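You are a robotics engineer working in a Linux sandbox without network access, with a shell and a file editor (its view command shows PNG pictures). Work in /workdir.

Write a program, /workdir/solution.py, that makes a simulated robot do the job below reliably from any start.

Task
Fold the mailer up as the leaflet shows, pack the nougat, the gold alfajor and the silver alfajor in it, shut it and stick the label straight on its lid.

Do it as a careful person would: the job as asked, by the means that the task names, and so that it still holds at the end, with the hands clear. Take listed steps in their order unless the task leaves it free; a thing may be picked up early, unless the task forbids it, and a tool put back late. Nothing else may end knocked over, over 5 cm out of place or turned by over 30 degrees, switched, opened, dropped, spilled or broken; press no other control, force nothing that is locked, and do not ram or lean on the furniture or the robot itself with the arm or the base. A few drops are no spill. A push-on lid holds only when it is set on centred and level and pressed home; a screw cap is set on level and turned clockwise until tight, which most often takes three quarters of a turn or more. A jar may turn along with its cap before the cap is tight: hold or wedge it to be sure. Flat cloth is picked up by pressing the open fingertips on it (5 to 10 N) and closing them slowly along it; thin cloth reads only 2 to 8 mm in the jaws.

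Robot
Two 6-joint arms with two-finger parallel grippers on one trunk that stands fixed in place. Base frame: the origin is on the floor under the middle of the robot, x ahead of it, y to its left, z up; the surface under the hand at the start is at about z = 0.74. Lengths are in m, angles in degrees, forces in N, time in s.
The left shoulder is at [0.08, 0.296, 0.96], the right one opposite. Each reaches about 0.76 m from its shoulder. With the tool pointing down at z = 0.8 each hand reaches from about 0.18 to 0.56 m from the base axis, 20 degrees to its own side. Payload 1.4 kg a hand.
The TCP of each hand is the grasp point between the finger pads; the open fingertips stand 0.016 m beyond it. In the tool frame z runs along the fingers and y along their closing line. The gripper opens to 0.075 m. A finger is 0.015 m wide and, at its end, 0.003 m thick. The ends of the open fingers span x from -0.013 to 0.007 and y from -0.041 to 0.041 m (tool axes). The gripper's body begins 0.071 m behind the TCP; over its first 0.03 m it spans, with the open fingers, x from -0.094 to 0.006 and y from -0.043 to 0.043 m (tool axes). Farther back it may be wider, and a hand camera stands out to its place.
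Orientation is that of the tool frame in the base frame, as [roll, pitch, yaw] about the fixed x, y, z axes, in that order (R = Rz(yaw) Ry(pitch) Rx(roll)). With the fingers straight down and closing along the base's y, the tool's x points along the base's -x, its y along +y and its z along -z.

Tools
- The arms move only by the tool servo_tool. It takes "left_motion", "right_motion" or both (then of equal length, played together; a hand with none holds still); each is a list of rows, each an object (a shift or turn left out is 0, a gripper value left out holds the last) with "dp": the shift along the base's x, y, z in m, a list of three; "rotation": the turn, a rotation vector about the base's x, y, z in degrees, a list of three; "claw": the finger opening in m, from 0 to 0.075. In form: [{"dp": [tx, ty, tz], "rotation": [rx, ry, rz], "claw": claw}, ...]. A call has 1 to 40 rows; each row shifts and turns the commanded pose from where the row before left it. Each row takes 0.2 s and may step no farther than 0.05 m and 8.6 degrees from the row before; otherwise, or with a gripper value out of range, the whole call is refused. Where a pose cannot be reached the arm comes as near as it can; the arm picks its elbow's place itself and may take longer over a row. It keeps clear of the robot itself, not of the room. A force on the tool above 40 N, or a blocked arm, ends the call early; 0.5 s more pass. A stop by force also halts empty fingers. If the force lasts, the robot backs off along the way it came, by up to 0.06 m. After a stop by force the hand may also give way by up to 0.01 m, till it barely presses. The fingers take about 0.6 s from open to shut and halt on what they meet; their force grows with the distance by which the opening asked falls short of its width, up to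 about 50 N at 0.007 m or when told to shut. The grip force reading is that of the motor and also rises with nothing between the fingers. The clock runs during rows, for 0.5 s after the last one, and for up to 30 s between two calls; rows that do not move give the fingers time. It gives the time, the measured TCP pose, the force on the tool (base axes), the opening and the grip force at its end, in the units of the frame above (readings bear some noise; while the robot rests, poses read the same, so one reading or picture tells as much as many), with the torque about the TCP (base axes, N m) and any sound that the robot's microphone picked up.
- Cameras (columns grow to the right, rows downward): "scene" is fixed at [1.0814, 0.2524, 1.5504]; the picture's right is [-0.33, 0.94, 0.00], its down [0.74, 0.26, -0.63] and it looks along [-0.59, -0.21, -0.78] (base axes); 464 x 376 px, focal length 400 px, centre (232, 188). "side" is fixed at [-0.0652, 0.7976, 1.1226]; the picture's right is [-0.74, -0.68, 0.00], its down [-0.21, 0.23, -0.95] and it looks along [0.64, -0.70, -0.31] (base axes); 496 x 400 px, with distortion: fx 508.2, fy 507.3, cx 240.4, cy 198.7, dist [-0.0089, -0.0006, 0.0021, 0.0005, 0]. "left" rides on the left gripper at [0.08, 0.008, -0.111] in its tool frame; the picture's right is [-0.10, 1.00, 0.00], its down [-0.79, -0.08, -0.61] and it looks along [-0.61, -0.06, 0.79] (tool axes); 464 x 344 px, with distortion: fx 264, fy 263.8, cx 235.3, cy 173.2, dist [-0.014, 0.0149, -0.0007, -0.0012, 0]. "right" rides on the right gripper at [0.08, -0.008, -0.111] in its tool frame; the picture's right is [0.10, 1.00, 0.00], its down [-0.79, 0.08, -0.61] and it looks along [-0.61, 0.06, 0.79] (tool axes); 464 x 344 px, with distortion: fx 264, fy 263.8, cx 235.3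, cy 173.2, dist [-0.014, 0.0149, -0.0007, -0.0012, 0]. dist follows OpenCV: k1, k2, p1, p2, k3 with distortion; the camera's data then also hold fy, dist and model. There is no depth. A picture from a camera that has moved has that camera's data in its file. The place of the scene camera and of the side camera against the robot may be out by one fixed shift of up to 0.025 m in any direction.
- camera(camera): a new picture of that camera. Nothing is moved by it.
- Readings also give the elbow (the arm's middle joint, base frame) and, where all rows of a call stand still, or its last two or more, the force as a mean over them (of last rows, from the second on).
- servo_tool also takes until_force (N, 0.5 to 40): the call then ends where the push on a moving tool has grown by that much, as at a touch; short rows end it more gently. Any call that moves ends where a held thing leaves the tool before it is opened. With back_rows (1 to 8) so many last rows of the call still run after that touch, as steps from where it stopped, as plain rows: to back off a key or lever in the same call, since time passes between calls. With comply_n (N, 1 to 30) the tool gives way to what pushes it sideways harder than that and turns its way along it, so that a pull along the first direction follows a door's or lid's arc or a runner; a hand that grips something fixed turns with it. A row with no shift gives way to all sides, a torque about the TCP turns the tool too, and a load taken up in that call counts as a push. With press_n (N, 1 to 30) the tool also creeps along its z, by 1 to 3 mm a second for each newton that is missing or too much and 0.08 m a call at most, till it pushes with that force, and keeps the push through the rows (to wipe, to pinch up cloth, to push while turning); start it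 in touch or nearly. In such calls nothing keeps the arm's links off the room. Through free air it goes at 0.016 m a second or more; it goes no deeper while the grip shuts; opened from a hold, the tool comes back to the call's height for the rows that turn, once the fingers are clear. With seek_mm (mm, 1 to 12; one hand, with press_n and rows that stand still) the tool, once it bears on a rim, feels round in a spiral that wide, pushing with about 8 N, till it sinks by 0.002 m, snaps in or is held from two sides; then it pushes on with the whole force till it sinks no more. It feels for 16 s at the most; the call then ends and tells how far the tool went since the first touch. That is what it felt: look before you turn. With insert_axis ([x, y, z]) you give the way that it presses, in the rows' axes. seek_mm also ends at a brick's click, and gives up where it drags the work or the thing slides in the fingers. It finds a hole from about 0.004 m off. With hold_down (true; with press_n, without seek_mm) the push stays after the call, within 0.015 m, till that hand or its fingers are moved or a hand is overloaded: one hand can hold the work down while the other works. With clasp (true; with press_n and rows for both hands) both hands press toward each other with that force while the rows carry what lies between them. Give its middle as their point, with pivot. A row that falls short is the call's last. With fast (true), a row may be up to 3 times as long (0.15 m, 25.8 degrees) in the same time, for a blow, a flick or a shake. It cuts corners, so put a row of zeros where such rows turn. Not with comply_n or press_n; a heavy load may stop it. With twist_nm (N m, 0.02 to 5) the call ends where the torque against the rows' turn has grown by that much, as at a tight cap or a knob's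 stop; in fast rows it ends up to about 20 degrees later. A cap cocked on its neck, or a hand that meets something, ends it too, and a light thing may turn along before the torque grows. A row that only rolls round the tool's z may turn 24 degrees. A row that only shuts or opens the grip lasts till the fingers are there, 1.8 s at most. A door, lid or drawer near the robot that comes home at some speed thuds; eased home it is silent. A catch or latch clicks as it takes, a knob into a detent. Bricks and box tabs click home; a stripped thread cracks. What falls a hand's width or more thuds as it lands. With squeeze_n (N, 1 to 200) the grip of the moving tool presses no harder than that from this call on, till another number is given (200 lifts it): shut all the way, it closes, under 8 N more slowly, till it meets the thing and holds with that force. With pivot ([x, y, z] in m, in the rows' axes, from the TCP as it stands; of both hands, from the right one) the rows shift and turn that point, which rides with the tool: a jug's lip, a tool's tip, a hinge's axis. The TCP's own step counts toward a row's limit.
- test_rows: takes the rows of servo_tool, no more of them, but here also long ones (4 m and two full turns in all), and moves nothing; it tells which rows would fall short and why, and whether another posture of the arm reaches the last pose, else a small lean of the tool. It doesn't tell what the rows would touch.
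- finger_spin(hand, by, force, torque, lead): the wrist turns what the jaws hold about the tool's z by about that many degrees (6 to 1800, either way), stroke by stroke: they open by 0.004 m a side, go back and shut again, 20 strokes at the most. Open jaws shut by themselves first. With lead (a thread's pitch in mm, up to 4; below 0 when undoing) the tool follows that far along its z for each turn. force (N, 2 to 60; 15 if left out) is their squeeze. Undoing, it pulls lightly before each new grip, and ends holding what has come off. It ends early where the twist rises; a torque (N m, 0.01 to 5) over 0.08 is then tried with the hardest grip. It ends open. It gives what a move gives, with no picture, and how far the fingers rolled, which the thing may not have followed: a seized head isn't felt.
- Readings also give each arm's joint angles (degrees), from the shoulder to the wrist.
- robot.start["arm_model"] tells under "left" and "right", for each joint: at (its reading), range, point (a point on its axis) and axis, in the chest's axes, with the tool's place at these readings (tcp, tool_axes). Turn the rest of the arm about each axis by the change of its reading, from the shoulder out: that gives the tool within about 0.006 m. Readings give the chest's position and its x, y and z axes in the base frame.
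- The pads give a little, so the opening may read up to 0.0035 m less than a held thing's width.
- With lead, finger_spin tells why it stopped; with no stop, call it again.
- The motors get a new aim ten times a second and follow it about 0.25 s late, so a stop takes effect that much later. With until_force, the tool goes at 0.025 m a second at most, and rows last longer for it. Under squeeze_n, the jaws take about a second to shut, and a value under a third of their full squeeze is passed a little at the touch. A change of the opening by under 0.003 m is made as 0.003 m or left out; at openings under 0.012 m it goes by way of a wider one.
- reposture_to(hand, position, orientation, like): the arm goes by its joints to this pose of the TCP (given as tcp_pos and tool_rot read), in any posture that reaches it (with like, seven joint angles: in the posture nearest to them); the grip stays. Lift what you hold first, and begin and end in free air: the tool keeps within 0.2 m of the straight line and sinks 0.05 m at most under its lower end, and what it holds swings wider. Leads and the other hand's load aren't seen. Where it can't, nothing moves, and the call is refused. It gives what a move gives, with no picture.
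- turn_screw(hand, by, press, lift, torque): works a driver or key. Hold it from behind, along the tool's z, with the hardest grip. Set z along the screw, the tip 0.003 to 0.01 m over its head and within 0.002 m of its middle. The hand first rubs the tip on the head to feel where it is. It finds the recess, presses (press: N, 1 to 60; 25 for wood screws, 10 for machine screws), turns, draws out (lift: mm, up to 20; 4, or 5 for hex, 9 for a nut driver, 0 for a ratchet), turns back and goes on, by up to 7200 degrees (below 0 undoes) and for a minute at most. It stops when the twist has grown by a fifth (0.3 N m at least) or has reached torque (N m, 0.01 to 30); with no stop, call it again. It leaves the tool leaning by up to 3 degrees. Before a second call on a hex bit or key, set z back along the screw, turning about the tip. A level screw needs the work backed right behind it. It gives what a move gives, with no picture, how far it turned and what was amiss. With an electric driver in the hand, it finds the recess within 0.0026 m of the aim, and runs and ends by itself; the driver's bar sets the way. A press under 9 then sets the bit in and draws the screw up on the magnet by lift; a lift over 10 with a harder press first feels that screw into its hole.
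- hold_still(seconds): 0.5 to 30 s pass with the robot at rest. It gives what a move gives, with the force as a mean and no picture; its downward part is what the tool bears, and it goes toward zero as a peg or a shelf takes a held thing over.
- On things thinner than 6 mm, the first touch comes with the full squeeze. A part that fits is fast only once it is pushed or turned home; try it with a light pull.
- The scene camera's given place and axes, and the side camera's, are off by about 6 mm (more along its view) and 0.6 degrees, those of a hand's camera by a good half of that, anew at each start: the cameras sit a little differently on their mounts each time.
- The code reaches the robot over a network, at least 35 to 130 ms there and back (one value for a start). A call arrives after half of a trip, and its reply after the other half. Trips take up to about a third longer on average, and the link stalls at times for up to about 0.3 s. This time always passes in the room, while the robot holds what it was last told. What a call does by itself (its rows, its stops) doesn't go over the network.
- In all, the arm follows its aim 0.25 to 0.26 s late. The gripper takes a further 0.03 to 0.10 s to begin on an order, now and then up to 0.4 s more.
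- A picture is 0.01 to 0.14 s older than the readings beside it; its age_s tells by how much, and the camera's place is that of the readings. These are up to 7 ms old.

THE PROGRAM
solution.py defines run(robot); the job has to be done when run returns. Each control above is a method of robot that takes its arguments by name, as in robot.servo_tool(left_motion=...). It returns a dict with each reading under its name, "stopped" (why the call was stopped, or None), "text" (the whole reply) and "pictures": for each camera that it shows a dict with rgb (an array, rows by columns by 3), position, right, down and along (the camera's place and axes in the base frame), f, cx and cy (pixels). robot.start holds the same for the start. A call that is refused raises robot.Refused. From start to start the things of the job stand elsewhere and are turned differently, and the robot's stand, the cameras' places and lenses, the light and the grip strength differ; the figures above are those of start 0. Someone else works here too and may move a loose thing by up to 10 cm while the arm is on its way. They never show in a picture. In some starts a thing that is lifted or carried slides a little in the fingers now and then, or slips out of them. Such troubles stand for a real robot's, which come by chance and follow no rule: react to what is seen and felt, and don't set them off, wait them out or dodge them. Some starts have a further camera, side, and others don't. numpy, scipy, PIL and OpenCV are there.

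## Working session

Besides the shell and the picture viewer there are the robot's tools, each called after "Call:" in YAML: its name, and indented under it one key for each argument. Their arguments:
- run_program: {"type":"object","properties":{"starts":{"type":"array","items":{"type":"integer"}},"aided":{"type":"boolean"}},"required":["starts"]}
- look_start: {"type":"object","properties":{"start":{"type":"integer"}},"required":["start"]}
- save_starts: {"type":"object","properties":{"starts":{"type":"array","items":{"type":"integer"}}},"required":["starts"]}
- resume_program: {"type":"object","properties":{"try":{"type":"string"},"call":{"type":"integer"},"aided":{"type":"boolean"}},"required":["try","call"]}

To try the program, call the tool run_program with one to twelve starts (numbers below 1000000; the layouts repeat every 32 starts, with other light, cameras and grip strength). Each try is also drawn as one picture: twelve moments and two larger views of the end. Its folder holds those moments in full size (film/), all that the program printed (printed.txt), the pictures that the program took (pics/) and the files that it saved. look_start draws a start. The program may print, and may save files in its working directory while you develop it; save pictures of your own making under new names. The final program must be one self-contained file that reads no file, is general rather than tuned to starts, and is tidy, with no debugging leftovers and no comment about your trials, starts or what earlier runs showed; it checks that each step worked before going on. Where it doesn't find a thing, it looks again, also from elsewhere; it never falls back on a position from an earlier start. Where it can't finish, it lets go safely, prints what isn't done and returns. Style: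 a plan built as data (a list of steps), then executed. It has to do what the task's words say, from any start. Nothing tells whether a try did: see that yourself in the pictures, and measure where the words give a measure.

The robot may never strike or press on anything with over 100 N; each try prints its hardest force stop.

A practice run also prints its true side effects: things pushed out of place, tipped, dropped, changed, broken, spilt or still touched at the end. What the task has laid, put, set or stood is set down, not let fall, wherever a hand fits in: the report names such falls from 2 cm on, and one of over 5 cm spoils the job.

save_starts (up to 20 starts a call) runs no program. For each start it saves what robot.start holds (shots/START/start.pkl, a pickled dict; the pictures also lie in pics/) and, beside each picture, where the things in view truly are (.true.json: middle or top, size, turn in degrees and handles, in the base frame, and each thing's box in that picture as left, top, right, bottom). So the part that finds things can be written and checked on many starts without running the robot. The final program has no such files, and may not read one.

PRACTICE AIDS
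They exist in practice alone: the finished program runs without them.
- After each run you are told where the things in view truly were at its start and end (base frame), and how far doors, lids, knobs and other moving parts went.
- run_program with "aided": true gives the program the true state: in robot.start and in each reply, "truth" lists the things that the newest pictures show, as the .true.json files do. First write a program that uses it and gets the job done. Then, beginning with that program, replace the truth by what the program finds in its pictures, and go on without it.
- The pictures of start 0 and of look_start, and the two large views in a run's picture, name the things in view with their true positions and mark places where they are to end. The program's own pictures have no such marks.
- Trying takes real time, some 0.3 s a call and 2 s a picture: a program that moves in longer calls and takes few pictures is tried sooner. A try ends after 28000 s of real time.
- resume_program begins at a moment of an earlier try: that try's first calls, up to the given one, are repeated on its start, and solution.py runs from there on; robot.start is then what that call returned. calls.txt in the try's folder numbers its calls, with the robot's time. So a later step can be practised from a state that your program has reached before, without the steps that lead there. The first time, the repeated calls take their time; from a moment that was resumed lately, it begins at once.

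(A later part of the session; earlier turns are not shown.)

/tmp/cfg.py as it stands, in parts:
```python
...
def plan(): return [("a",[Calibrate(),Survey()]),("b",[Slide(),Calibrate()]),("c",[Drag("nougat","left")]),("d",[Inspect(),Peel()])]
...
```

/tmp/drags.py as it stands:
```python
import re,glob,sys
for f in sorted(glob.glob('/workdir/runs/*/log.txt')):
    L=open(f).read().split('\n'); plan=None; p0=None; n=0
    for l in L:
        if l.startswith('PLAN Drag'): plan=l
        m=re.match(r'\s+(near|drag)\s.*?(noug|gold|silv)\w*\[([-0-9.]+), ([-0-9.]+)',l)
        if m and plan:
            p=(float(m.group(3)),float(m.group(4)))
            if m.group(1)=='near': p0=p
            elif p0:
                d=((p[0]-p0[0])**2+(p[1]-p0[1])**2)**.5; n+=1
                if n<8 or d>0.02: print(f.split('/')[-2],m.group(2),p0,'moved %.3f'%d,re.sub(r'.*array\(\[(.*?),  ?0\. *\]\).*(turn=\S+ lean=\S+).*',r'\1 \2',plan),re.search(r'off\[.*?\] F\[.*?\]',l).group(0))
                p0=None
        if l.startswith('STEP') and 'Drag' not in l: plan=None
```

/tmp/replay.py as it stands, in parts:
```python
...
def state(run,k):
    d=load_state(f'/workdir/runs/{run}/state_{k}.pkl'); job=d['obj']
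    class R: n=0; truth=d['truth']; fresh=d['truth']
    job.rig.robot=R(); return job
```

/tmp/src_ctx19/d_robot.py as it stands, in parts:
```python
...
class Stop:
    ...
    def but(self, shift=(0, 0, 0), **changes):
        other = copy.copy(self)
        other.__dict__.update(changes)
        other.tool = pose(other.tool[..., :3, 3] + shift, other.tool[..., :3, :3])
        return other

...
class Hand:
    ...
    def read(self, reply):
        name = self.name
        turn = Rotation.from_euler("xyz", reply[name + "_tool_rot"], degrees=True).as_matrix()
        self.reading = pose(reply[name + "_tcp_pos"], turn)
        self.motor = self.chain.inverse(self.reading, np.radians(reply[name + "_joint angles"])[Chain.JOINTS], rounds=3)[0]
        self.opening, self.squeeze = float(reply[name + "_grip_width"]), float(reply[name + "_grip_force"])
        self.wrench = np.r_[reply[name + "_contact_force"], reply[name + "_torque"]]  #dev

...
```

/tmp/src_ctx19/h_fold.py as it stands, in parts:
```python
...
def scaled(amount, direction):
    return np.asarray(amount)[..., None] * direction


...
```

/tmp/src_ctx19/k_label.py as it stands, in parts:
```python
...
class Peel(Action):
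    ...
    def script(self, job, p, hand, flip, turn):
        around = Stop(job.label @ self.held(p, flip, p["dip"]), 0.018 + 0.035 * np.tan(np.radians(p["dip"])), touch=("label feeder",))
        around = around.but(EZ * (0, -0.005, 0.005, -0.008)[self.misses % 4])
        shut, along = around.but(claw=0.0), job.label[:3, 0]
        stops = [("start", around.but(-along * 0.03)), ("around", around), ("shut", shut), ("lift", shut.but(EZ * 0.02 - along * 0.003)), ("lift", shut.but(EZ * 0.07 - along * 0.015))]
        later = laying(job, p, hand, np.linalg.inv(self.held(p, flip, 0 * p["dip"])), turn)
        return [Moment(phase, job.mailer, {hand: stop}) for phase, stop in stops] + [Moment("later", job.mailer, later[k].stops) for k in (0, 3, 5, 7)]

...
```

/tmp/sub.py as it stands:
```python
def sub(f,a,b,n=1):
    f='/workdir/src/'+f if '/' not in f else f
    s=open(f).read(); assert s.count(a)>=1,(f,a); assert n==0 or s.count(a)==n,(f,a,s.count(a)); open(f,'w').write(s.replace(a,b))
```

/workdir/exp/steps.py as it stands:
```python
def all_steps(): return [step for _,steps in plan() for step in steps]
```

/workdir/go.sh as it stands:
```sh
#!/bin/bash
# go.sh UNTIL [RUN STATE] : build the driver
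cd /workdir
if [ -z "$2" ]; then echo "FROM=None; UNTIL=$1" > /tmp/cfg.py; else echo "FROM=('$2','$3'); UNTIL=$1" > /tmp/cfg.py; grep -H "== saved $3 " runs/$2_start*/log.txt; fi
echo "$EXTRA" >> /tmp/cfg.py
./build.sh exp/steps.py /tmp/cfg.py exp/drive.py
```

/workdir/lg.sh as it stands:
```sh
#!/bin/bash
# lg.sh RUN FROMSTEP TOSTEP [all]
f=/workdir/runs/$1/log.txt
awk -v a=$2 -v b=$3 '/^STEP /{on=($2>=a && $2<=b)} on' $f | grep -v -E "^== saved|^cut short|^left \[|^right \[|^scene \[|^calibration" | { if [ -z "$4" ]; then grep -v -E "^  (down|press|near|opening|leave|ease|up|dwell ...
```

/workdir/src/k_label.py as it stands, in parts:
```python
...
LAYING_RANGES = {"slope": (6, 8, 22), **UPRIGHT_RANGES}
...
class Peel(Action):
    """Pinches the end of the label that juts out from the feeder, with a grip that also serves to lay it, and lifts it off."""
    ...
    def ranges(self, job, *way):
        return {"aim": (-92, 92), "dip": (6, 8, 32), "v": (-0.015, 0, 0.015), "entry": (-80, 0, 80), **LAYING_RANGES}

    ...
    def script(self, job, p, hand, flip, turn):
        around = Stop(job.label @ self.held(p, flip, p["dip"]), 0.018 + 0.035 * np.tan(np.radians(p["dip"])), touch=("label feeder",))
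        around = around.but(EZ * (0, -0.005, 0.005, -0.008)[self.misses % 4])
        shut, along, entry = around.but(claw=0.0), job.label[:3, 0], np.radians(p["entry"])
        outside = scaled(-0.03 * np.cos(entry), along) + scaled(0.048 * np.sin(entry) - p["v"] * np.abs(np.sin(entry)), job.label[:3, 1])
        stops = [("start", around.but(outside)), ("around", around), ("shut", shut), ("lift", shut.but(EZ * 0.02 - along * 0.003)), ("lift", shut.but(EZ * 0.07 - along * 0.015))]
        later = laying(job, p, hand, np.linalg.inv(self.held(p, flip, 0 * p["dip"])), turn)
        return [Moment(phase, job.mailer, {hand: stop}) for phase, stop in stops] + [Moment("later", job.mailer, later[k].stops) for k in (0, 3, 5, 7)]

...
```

```bash
cd /workdir && python3 /tmp/drags.py | grep 079_ | cut -c1-150; for s in 23 87 19 55; do echo == $s; ./lg.sh 079_start$s 5 7 all | head -60; done
```

```text
079_start19 noug (0.718, 0.239) moved 0.084 -0.17,  0.   turn=100 lean=35 off[-15  0 -13] F[-1.9 0. -1.2]
079_start19 noug (0.634, 0.244) moved 0.069 -0.08,  0.   turn=20.7 lean=35 off[-4 -1 -1] F[-0.9 -0.1 -4.3]
079_start19 noug (0.565, 0.249) moved 0.035 -0.04,  0.   turn=34.1 lean=35 off[-6 -3 -2] F[-1.  0.1 -4.3]
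079_start30 noug (0.772, 0.15) moved 0.162 -0.1642,  0.044  turn=-89.7 lean=63.3 off[1 1 3] F[-1.  0.3 -4.1]
079_start30 noug (0.615, 0.192) moved 0.074 -0.0773,  0.0207 turn=-23.9 lean=35 off[-4 2 -3] F[-1.6 0.4 -3.3]
079_start40 noug (0.787, 0.314) moved 0.167 -0.085 , -0.1472 turn=-100 lean=56.9 off[ 0 -2 -1] F[-2.8 -1.1 -2.6]
079_start40 noug (0.709, 0.166) moved 0.173 -0.1642,  0.044  turn=100 lean=47.7 off[-3 -1 -6] F[-3.2 1.5 -0.9]
079_start62 noug (0.772, 0.15) moved 0.161 -0.1642,  0.044  turn=-89.7 lean=64 off[0 1 2] F[-0.5 0.3 -3.9]
079_start62 noug (0.614, 0.191) moved 0.069 -0.0773,  0.0207 turn=-23.9 lean=35 off[-6 2 -3] F[-0.8 0.2 -4.1]
079_start72 noug (0.787, 0.314) moved 0.170 -0.085 , -0.1472 turn=-94.4 lean=60 off[ 0 -3 1] F[-1.9 -1.1 -3.4]
079_start72 noug (0.708, 0.164) moved 0.167 -0.1642,  0.044  turn=100 lean=47.9 off[ 1 0 -2] F[-2.4 0.9 -2.5]
079_start8 noug (0.787, 0.314) moved 0.168 -0.085 , -0.1472 turn=-98.1 lean=57.8 off[ 0 -4 -1] F[-1.5 -1.1 -3. ]
079_start8 noug (0.71, 0.164) moved 0.172 -0.1642,  0.044  turn=-100 lean=49.9 off[-1 2 -3] F[-3.1 0.4 -2.1]
== 23
STEP 5 Inspect
PLAN Inspect  ['right'] worst 0.00 1 heading=-49.8 pitch=10 roll=-0.063 call 68
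   [69 test_rows] every row is in reach
   [71 test_rows] every row is in reach
  seek label 0.81 [ 0.347 -0.272] 18 err [-2. -1.] -0
STEP 6 Peel
PLAN Peel label ['right', 1, 180] worst 1.31 8 aim=-88.9 dip=10.2 v=-0.0149 entry=-80 slope=21.5 heading=-113 pitch=15.8 roll=28 call 75
  key later ['right'] [(1.31, 3), (0.0, 0), (0.63, 58), (0.0, 0), (0.19, 2)] ['r:label feeder']
   [76 test_rows] every row is in reach
 L err 0.1 -0.2 -0.4
  opening 0.0
PLAN Inspect  ['right'] worst 0.00 1 heading=6.36 pitch=10.1 roll=0.00286 call 86
   [87 test_rows] every row is in reach
  seek label 0.11 [ 0.344 -0.257] -57 err [53. 25.] -68
   [92 test_rows] every row is in reach
  seek label 0.13 [ 0.71  -0.098] -1 err [420. 184.] -12
UNFINISHED 6 the label is not to be seen
STEP 5 Inspect
 L err 0.3 -0.6 -0.4
STEP 6 Peel
PLAN Peel label ['right', 1, 0] worst 1.38 8 aim=32.2 dip=31.5 v=-0.0089 entry=-80 slope=22 heading=-0.469 pitch=-0.326 roll=-10.2 call 113
  key around ['right'] [(0.0, 0), (1.38, 0), (0.0, 0)] []
  key shut ['right'] [(0.0, 0), (1.38, 0), (0.0, 0)] []
   [114 test_rows] every row is in reach
 L err 0.2 -0.5 -0.4
  opening 0.0
PLAN Inspect  ['right'] worst 0.00 1 heading=-10.1 pitch=9.96 roll=0.000984 call 124
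   [125 test_rows] every row is in reach
  seek label 0.11 [ 0.345 -0.251] -63 err [55. 31.] -74
   [130 test_rows] every row is in reach
  seek label 0.13 [ 0.711 -0.098] -1 err [420. 184.] -12
UNFINISHED 6 the label is not to be seen
STEP 5 Inspect
 L err 0.2 -0.6 -0.4
STEP 6 Peel
PLAN Peel label ['left', -1, 0] worst 1.46 8 aim=-78.1 dip=32 v=0.00344 entry=-71.9 slope=22 heading=-40.4 pitch=10.7 roll=7.7 call 151
  key later ['left'] [(1.46, 3), (0.0, 0), (0.0, 0), (0.0, 0), (0.0, 0)] []
PLAN Peel label ['left', -1, 0] worst 1.42 8 aim=-72.7 dip=32 v=0.012 entry=-34.8 slope=22 heading=-31.9 pitch=7.49 roll=20.3 call 151
  key later ['left'] [(1.42, 3), (0.0, 0), (0.0, 0), (0.0, 0), (0.0, 0)] []
UNFINISHED 6 the hands cannot get at it
STEP 5 Inspect
 L err 0.3 -0.6 -0.4
STEP 6 Peel
PLAN Peel label ['left', -1, 0] worst 1.41 8 aim=-72.8 dip=32 v=0.015 entry=8.34 slope=22 heading=-16.3 pitch=3.68 roll=22.6 call 154
  key start ['left'] [(0.0, 0), (1.41, 0), (0.0, 0)] []
  key later ['left'] [(1.39, 3), (0.0, 0), (0.0, 0), (0.0, 0), (0.0, 0)] []
PLAN Peel label ['left', -1, 0] worst 1.45 8 aim=-72.5 dip=32 v=0.00953 entry=-50.8 slope=22 heading=-29.6 pitch=-9.89 roll=14.3 call 154
  key later ['left'] [(1.45, 3), (0.0, 0), (0.0, 0), (0.0, 0), (0.0, 0)] []
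UNFINISHED 6 the hands cannot get at it
   label {'centre': [0.302, -0.279, 0.74], 'size': [0.055, 0.085, 0.0], 'yaw': -78.0, 'tilt': 0, 'foot_top_z': [0.74]} [0.0, 0.0]
== 87
STEP 5 Inspect
PLAN Inspect  ['right'] worst 0.00 1 heading=-36.7 pitch=10.1 roll=0.0324 call 68
   [69 test_rows] every row is in reach
   [71 test_rows] every row is in reach
  seek label 0.79 [ 0.347 -0.271] 18 err [-2. -1.] -0
STEP 6 Peel
PLAN Peel label ['left', -1, 0] worst 1.61 8 aim=-69.2 dip=32 v=0.00371 entry=-0.984 slope=22 heading=138 pitch=19.3 roll=-17.2 call 75
  key start ['left'] [(0.0, 0), (1.61, 0), (0.0, 0)] []
PLAN Peel label ['left', -1, 0] worst 1.35 8 aim=-70.4 dip=32 v=0.00172 entry=-76.4 slope=22 heading=140 pitch=17 roll=-19 call 75
  key around ['left'] [(0.0, 0), (1.35, 0), (0.49, 16)] []
  key shut ['left'] [(0.0, 0), (1.35, 0), (0.0, 0)] []
   [76 test_rows] every row is in reach
   [78 test_rows] every row is in reach
   [79 servo_tool] stopped in row 27 (left hand): the force on the tool passed its limit at 40 N (the readings are from after the stop); the commanded pose is now the measured one
   [82 test_rows] every row is in reach
 L err -1.0 -3.6 1.0
  opening 0.0
PLAN Inspect  ['right'] worst 0.00 1 heading=26.1 pitch=10 roll=0.00264 call 92
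   [93 test_rows] every row is in reach
   [95 test_rows] every row is in reach
  seek label 0.74 [ 0.347 -0.274] 19 err [-1. -0.] -0
PLAN Peel label ['right', 1, 0] worst 1.97 8 aim=54.8 dip=31.7 v=0.015 entry=-80 slope=22 heading=11.9 pitch=2.8 roll=-27.5 call 99
  key later ['right'] [(1.97, 3), (0.53, 0), (0.0, 0), (0.0, 0), (0.0, 0)] []
PLAN Peel label ['right', 1, 0] worst 1.73 8 aim=45.2 dip=31.4 v=-0.00351 entry=-78.2 slope=22 heading=0.447 pitch=15.1 roll=-1.35 call 99
  key later ['right'] [(1.73, 3), (1.21, 0), (0.0, 0), (0.0, 0), (0.0, 0)] []
UNFINISHED 6 the hands cannot get at it
STEP 5 Inspect
   [100 test_rows] every row is in reach
 L err 1.6 -0.6 -0.3
STEP 6 Peel
PLAN Peel label ['left', 1, 0] worst 1.36 8 aim=-87.2 dip=28 v=0.0141 entry=-79 slope=21.8 heading=128 pitch=26.8 roll=-20 call 104
  key later ['left'] [(1.36, 3), (0.0, 0), (0.0, 0), (0.0, 0), (0.0, 0)] []
   [105 test_rows] every row is in reach
 L err -0.3 -0.4 0.0
  opening 0.0
PLAN Inspect  ['right'] worst 0.00 1 heading=-18.8 pitch=10.1 roll=0.149 call 115
   [116 test_rows] every row is in reach
   [118 test_rows] every row is in reach
  seek label 0.77 [ 0.348 -0.274] 19 err [-2. -2.] -0
PLAN Peel label ['left', -1, 0] worst 1.41 8 aim=-70.8 dip=32 v=0.00687 entry=34.4 slope=21 heading=6.58 pitch=3.84 roll=20 call 122
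  key start ['left'] [(0.0, 0), (1.41, 0), (0.0, 0)] []
PLAN Peel label ['right', -1, 180] worst 1.06 8 aim=-70.4 dip=32 v=-0.0139 entry=-66 slope=10.6 heading=-22 pitch=30.1 roll=-16.9 call 122
  key start ['right'] [(0.0, 0), (1.02, 0), (0.0, 0)] []
  key later ['right'] [(1.06, 5), (0.0, 0), (0.69, 52), (0.0, 0), (0.0, 0)] ['r:label feeder']
   [123 test_rows] every row is in reach
 L err 1.3 0.5 -0.5
  opening 0.0
PLAN Inspect  ['right'] worst 0.00 1 heading=20.3 pitch=9.95 roll=-0.0789 call 133
   [134 test_rows] every row is in reach
  seek label 0.76 [ 0.348 -0.275] 19 err [-1. -2.] -0
PLAN Peel label ['left', 1, 0] worst 1.28 8 aim=-86.9 dip=24.4 v=0.0148 entry=-70.2 slope=19 heading=6.24 pitch=6.99 roll=22.3 call 138
  key later ['left', 'right'] [(1.28, 4), (0.0, 0), (0.0, 0), (0.0, 0), (0.0, 0), (0.0, 0), (0.0, 0)] []
  key later ['left'] [(1.28, 4), (0.0, 0), (0.0, 0), (0.0, 0), (0.0, 0)] []
   [139 test_rows] every row is in reach
   [141 test_rows] every row is in reach
 L err 0.0 -0.7 -0.4
  opening 0.0
PLAN Inspect  ['right'] worst 0.00 1 heading=38.3 pitch=9.94 roll=-0.0395 call 152
   [153 test_rows] every row is in reach
   [155 test_rows] every row is in reach
== 19
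STEP 5 Inspect
PLAN Inspect  ['right'] worst 0.00 1 heading=5 pitch=9.98 roll=-0.0321 call 133
   [134 test_rows] every row is in reach
   [136 test_rows] every row is in reach
  seek label 0.78 [ 0.414 -0.235] 2 err [-4. -4.] 0
STEP 6 Peel
PLAN Peel label ['right', 1, 0] worst 0.31 1 aim=43.7 dip=19.6 v=0.00246 entry=75 slope=20.1 heading=-4.28 pitch=5.4 roll=-3.1 call 140
   [141 test_rows] every row is in reach
  relocating [(12, 423), (14, 292), (1, 52)]
 L err -0.3 -0.2 -0.1
  opening 0.0
PLAN Inspect  ['right'] worst 0.00 1 heading=67.9 pitch=9.97 roll=0.0188 call 151
   [152 test_rows] every row is in reach
  seek label 0.79 [ 0.416 -0.235] 2 err [-2. -4.] 0
PLAN Peel label ['right', -1, 180] worst 0.68 8 aim=-68.5 dip=24.6 v=0.00111 entry=14.6 slope=6 heading=-39.2 pitch=13.9 roll=-1.31 call 156
   [157 test_rows] every row is in reach
 L err -0.2 -0.3 -0.2
  opening 0.0025
  opening 0.0003
  lift    r off[-4 1 -3] F[1.6 0.2 1.1]  labe[0.398, -0.239, 0.863] M[0.303, 0.123] 0
   label {'centre': [0.398, -0.239, 0.863], 'size': [0.055, 0.085, 0.0], 'yaw': -99.0, 'tilt': 30, 'foot_top_z': [0.841, 0.886]} [0.0, 0.0003]
== 55
STEP 5 Inspect
PLAN Inspect  ['right'] worst 0.00 1 heading=12.3 pitch=9.96 roll=-0.0681 call 56
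   [57 test_rows] every row is in reach
   [59 test_rows] every row is in reach
  seek label 0.72 [ 0.347 -0.272] 18 err [-2. -2.] -0
STEP 6 Peel
PLAN Peel label ['right', 1, 180] worst 1.31 8 aim=-89.4 dip=9.71 v=-0.015 entry=-61.6 slope=22 heading=-135 pitch=1.1 roll=22.2 call 63
  key later ['right'] [(1.31, 3), (0.0, 0), (0.62, 58), (0.0, 0), (0.32, 2)] ['r:label feeder']
   [64 test_rows] every row is in reach
 L err 0.8 0.2 -1.0
  opening 0.0003
  lift    r off[ 1 -1 -1] F[-1.1 1.2 0.1]  labe[0.345, -0.271, 0.883] M[0.36, 0.074] -3
   label {'centre': [0.345, -0.271, 0.883], 'size': [0.055, 0.085, 0.0], 'yaw': -71.0, 'tilt': 12, 'foot_top_z': [0.875, 0.891]} [0.0701, 0.0003]
```

```bash
cd /workdir && cat > /tmp/e23.py <<'EOF'
exec(open('/tmp/sub.py').read())
sub('k_label.py','''"dip": (6, 8, 32), "v": (-0.015, 0, 0.015), "entry": (-80, 0, 80), **LAYING_RANGES}''','''"dip": (6, 8, 40), "v": (-0.015, 0, 0.015), "gap": (0.007, 0.015, 0.015), **LAYING_RANGES}''')
sub('k_label.py','''        shut, along, entry = around.but(claw=0.0), job.label[:3, 0], np.radians(p["entry"])
        outside = scaled(-0.03 * np.cos(entry), along) + scaled(0.048 * np.sin(entry) - p["v"] * np.abs(np.sin(entry)), job.label[:3, 1])
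        stops = [("start", around.but(outside)), ("around", around),''','''        shut, along = around.but(claw=0.0), job.label[:3, 0]
        stops = [("start", around.but(scaled(self.bite + p["gap"], -along))), ("around", around),''')
EOF
python3 /tmp/e23.py; ./go.sh 54; cat /tmp/replay.py | head -30; grep -n "^def load" -A12 devhead.py
```

```text
exec(open('/workdir/dev.py').read()); exec(open('/workdir/exp/steps.py').read())
from PIL import Image
def picture(run,n):
    import glob
    f=glob.glob(f'/workdir/runs/{run}/pics/%03d_*.png'%n)[0]
    d=json.load(open(f[:-4]+'.json')); d['rgb']=np.array(Image.open(f).convert('RGB')); return f.split('_')[-1][:-4],d
def views_at(job,run,ns,opening=None):
    pics=[picture(run,n) for n in ns]; rig=job.rig
    for name,d in pics:
        if name in rig.hands:
            h=rig.hands[name]; reading=View(d).given@inv(h.nominal_mount)
            h.motor=h.chain.inverse(reading,h.chain.postures(reading)[0])[0]; h.lean=h.lean*0
            if opening and name in opening: h.opening=opening[name]
    return [rig.view(name,d) for name,d in pics]
def state(run,k):
    d=load_state(f'/workdir/runs/{run}/state_{k}.pkl'); job=d['obj']
    class R: n=0; truth=d['truth']; fresh=d['truth']
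    job.rig.robot=R(); return job
47:def load_state(path):
48-    class U(pickle.Unpickler):
49-        def persistent_load(self, name): return _Ref(name)
50-    return U(open(path, 'rb')).load()
51:def load(robot, path):
52-    d = load_state(path); obj = d['obj']; rig = obj if isinstance(obj, Rig) else obj.rig
53-    rig.robot = Counted(robot, d['n']); rig.robot.truth = {**d['truth'], **rig.robot.truth}
54-    return obj
55-def short(n):
56-    return ''.join({'left':'L','right':'R','front':'f','back':'b','outer':'o','inner':'i','top':'t','ear':'e','wall':'','lid':'lid','wing':'w','tuck':'','flap':'flap','mailer':''}.get(w,w) for w in n.split())
57-WATCH=[]
58-def angles(rig):
59-    T=rig.robot.fresh; m=T.get('mailer')
60-    return ' '.join('%s%.0f'%(short(k),t['now']) for k,t in sorted(T.items()) if 'now' in t and abs(t['now'])>=0.5 and (abs(t['now']-90)>2.5 or 'lid' in k or 'flap' in k))+''.join(' %s%s'%(k[:4],t['centre']) for k,t in T.items() if k in WATCH)+(' M%s %.0f'%(m['centre'],m['yaw']+90) if m else '')
61-def tip_at(point, axes, at=(0, 0, 0.0146)):
62-    return pose(np.asarray(point) - axes @ np.asarray(at, float), axes)
63-TRUE_NAME={'front':'mailer front wall','back':'mailer back wall','lid':'mailer lid','flap':'mailer tuck flap'}
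```

```bash
cd /workdir && cat > /tmp/d24.py <<'EOF'
exec(open('/tmp/replay.py').read())
import builtins
for run in ('078_start279','078_start275','078_start267','078_start259'):
    job=state(run,'51')
    print(run,job.label[:3,3].round(3),job.mailer.frame[:2,3].round(3))
    for k in range(3):
        job.plan(Peel())
EOF
time python3 /tmp/d24.py 2>&1 | cut -c1-200
```

```text
078_start279 [ 0.348 -0.273  0.815] [ 0.464 -0.007]
PLAN Peel label ['right', 1, 0] cost 3.23 worst 0.95 8 aim=11.7 dip=40 v=-0.00032 gap=0.012 slope=16.3 heading=-8.43 pitch=21 roll=-12.3 call 0
PLAN Peel label ['right', 1, 0] cost 3.41 worst 0.91 8 aim=9.69 dip=40 v=-0.00934 gap=0.0111 slope=15.2 heading=63 pitch=4.77 roll=-11.8 call 0
PLAN Peel label ['right', 1, 0] cost 3.33 worst 0.97 8 aim=11.9 dip=40 v=0.0044 gap=0.0135 slope=15.7 heading=-28.4 pitch=18.1 roll=-8.22 call 0
078_start275 [ 0.414 -0.233  0.815] [0.399 0.015]
PLAN Peel label ['right', -1, 0] cost 1.54 worst 0.44 2 aim=-13.9 dip=30 v=0.00151 gap=0.0129 slope=19.5 heading=30.1 pitch=5.62 roll=-8.75 call 0
PLAN Peel label ['left', 1, 0] cost 1.95 worst 0.46 5 aim=-27.9 dip=35.6 v=0.00175 gap=0.0136 slope=20.9 heading=21.6 pitch=7.58 roll=21.6 call 0
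PLAN Peel label ['right', -1, 0] cost 1.81 worst 0.62 2 aim=-14.4 dip=28.1 v=-0.00188 gap=0.0111 slope=18.3 heading=35 pitch=3.87 roll=-8.94 call 0
078_start267 [ 0.431 -0.304  0.815] [ 0.428 -0.007]
PLAN Peel label ['right', 1, 0] cost 1.03 worst 0.26 1 aim=23.9 dip=21.8 v=-0.000836 gap=0.0138 slope=20.9 heading=-0.0113 pitch=15.1 roll=-14.7 call 0
PLAN Peel label ['right', 1, 0] cost 1.10 worst 0.38 1 aim=20.4 dip=13.6 v=0.00554 gap=0.0124 slope=19 heading=-15 pitch=10.5 roll=-18.9 call 0
PLAN Peel label ['right', 1, 0] cost 0.95 worst 0.33 1 aim=22.4 dip=20.3 v=0.00033 gap=0.0137 slope=20.4 heading=-7.44 pitch=10.3 roll=-11.7 call 0
078_start259 [ 0.572 -0.326  0.815] [0.432 0.009]
PLAN Peel label ['right', 1, 0] cost 1.04 worst 0.30 1 aim=14.6 dip=22.8 v=-0.00139 gap=0.0118 slope=19.2 heading=-8.73 pitch=11.1 roll=-13.4 call 0
PLAN Peel label ['right', 1, 0] cost 0.88 worst 0.15 1 aim=17.3 dip=15.7 v=0.00862 gap=0.0125 slope=19.5 heading=-13.5 pitch=13.5 roll=-16.8 call 0
PLAN Peel label ['right', 1, 0] cost 0.63 worst 0.23 1 aim=15.9 dip=14.4 v=-0.00321 gap=0.015 slope=19 heading=-17.8 pitch=12.2 roll=-6.13 call 0
real	0m20.778s
user	0m20.022s
sys	0m0.908s
```

```bash
cd /workdir && cat > /tmp/e25.py <<'EOF'
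exec(open('/tmp/sub.py').read())
sub('k_label.py',''' "gap": (0.007, 0.015, 0.015),''','')
sub('k_label.py','''around.but(scaled(self.bite + p["gap"], -along))''','''around.but(-along * (self.bite + 0.013))''')
EOF
python3 /tmp/e25.py; EXTRA='def plan(): return [("a",[Calibrate(),Survey()]),("b",[Slide(),Calibrate()]),("d",[Inspect(),Peel()])]
def stand_clear(job): pass
def label_place(mailer, turn): return lying(0.45,-0.005,-4) @ pose((0.002, -0.021, HEIGHT + CARD / 2), rot(EZ, turn))' ./go.sh 6
```

```text
(no output)
```

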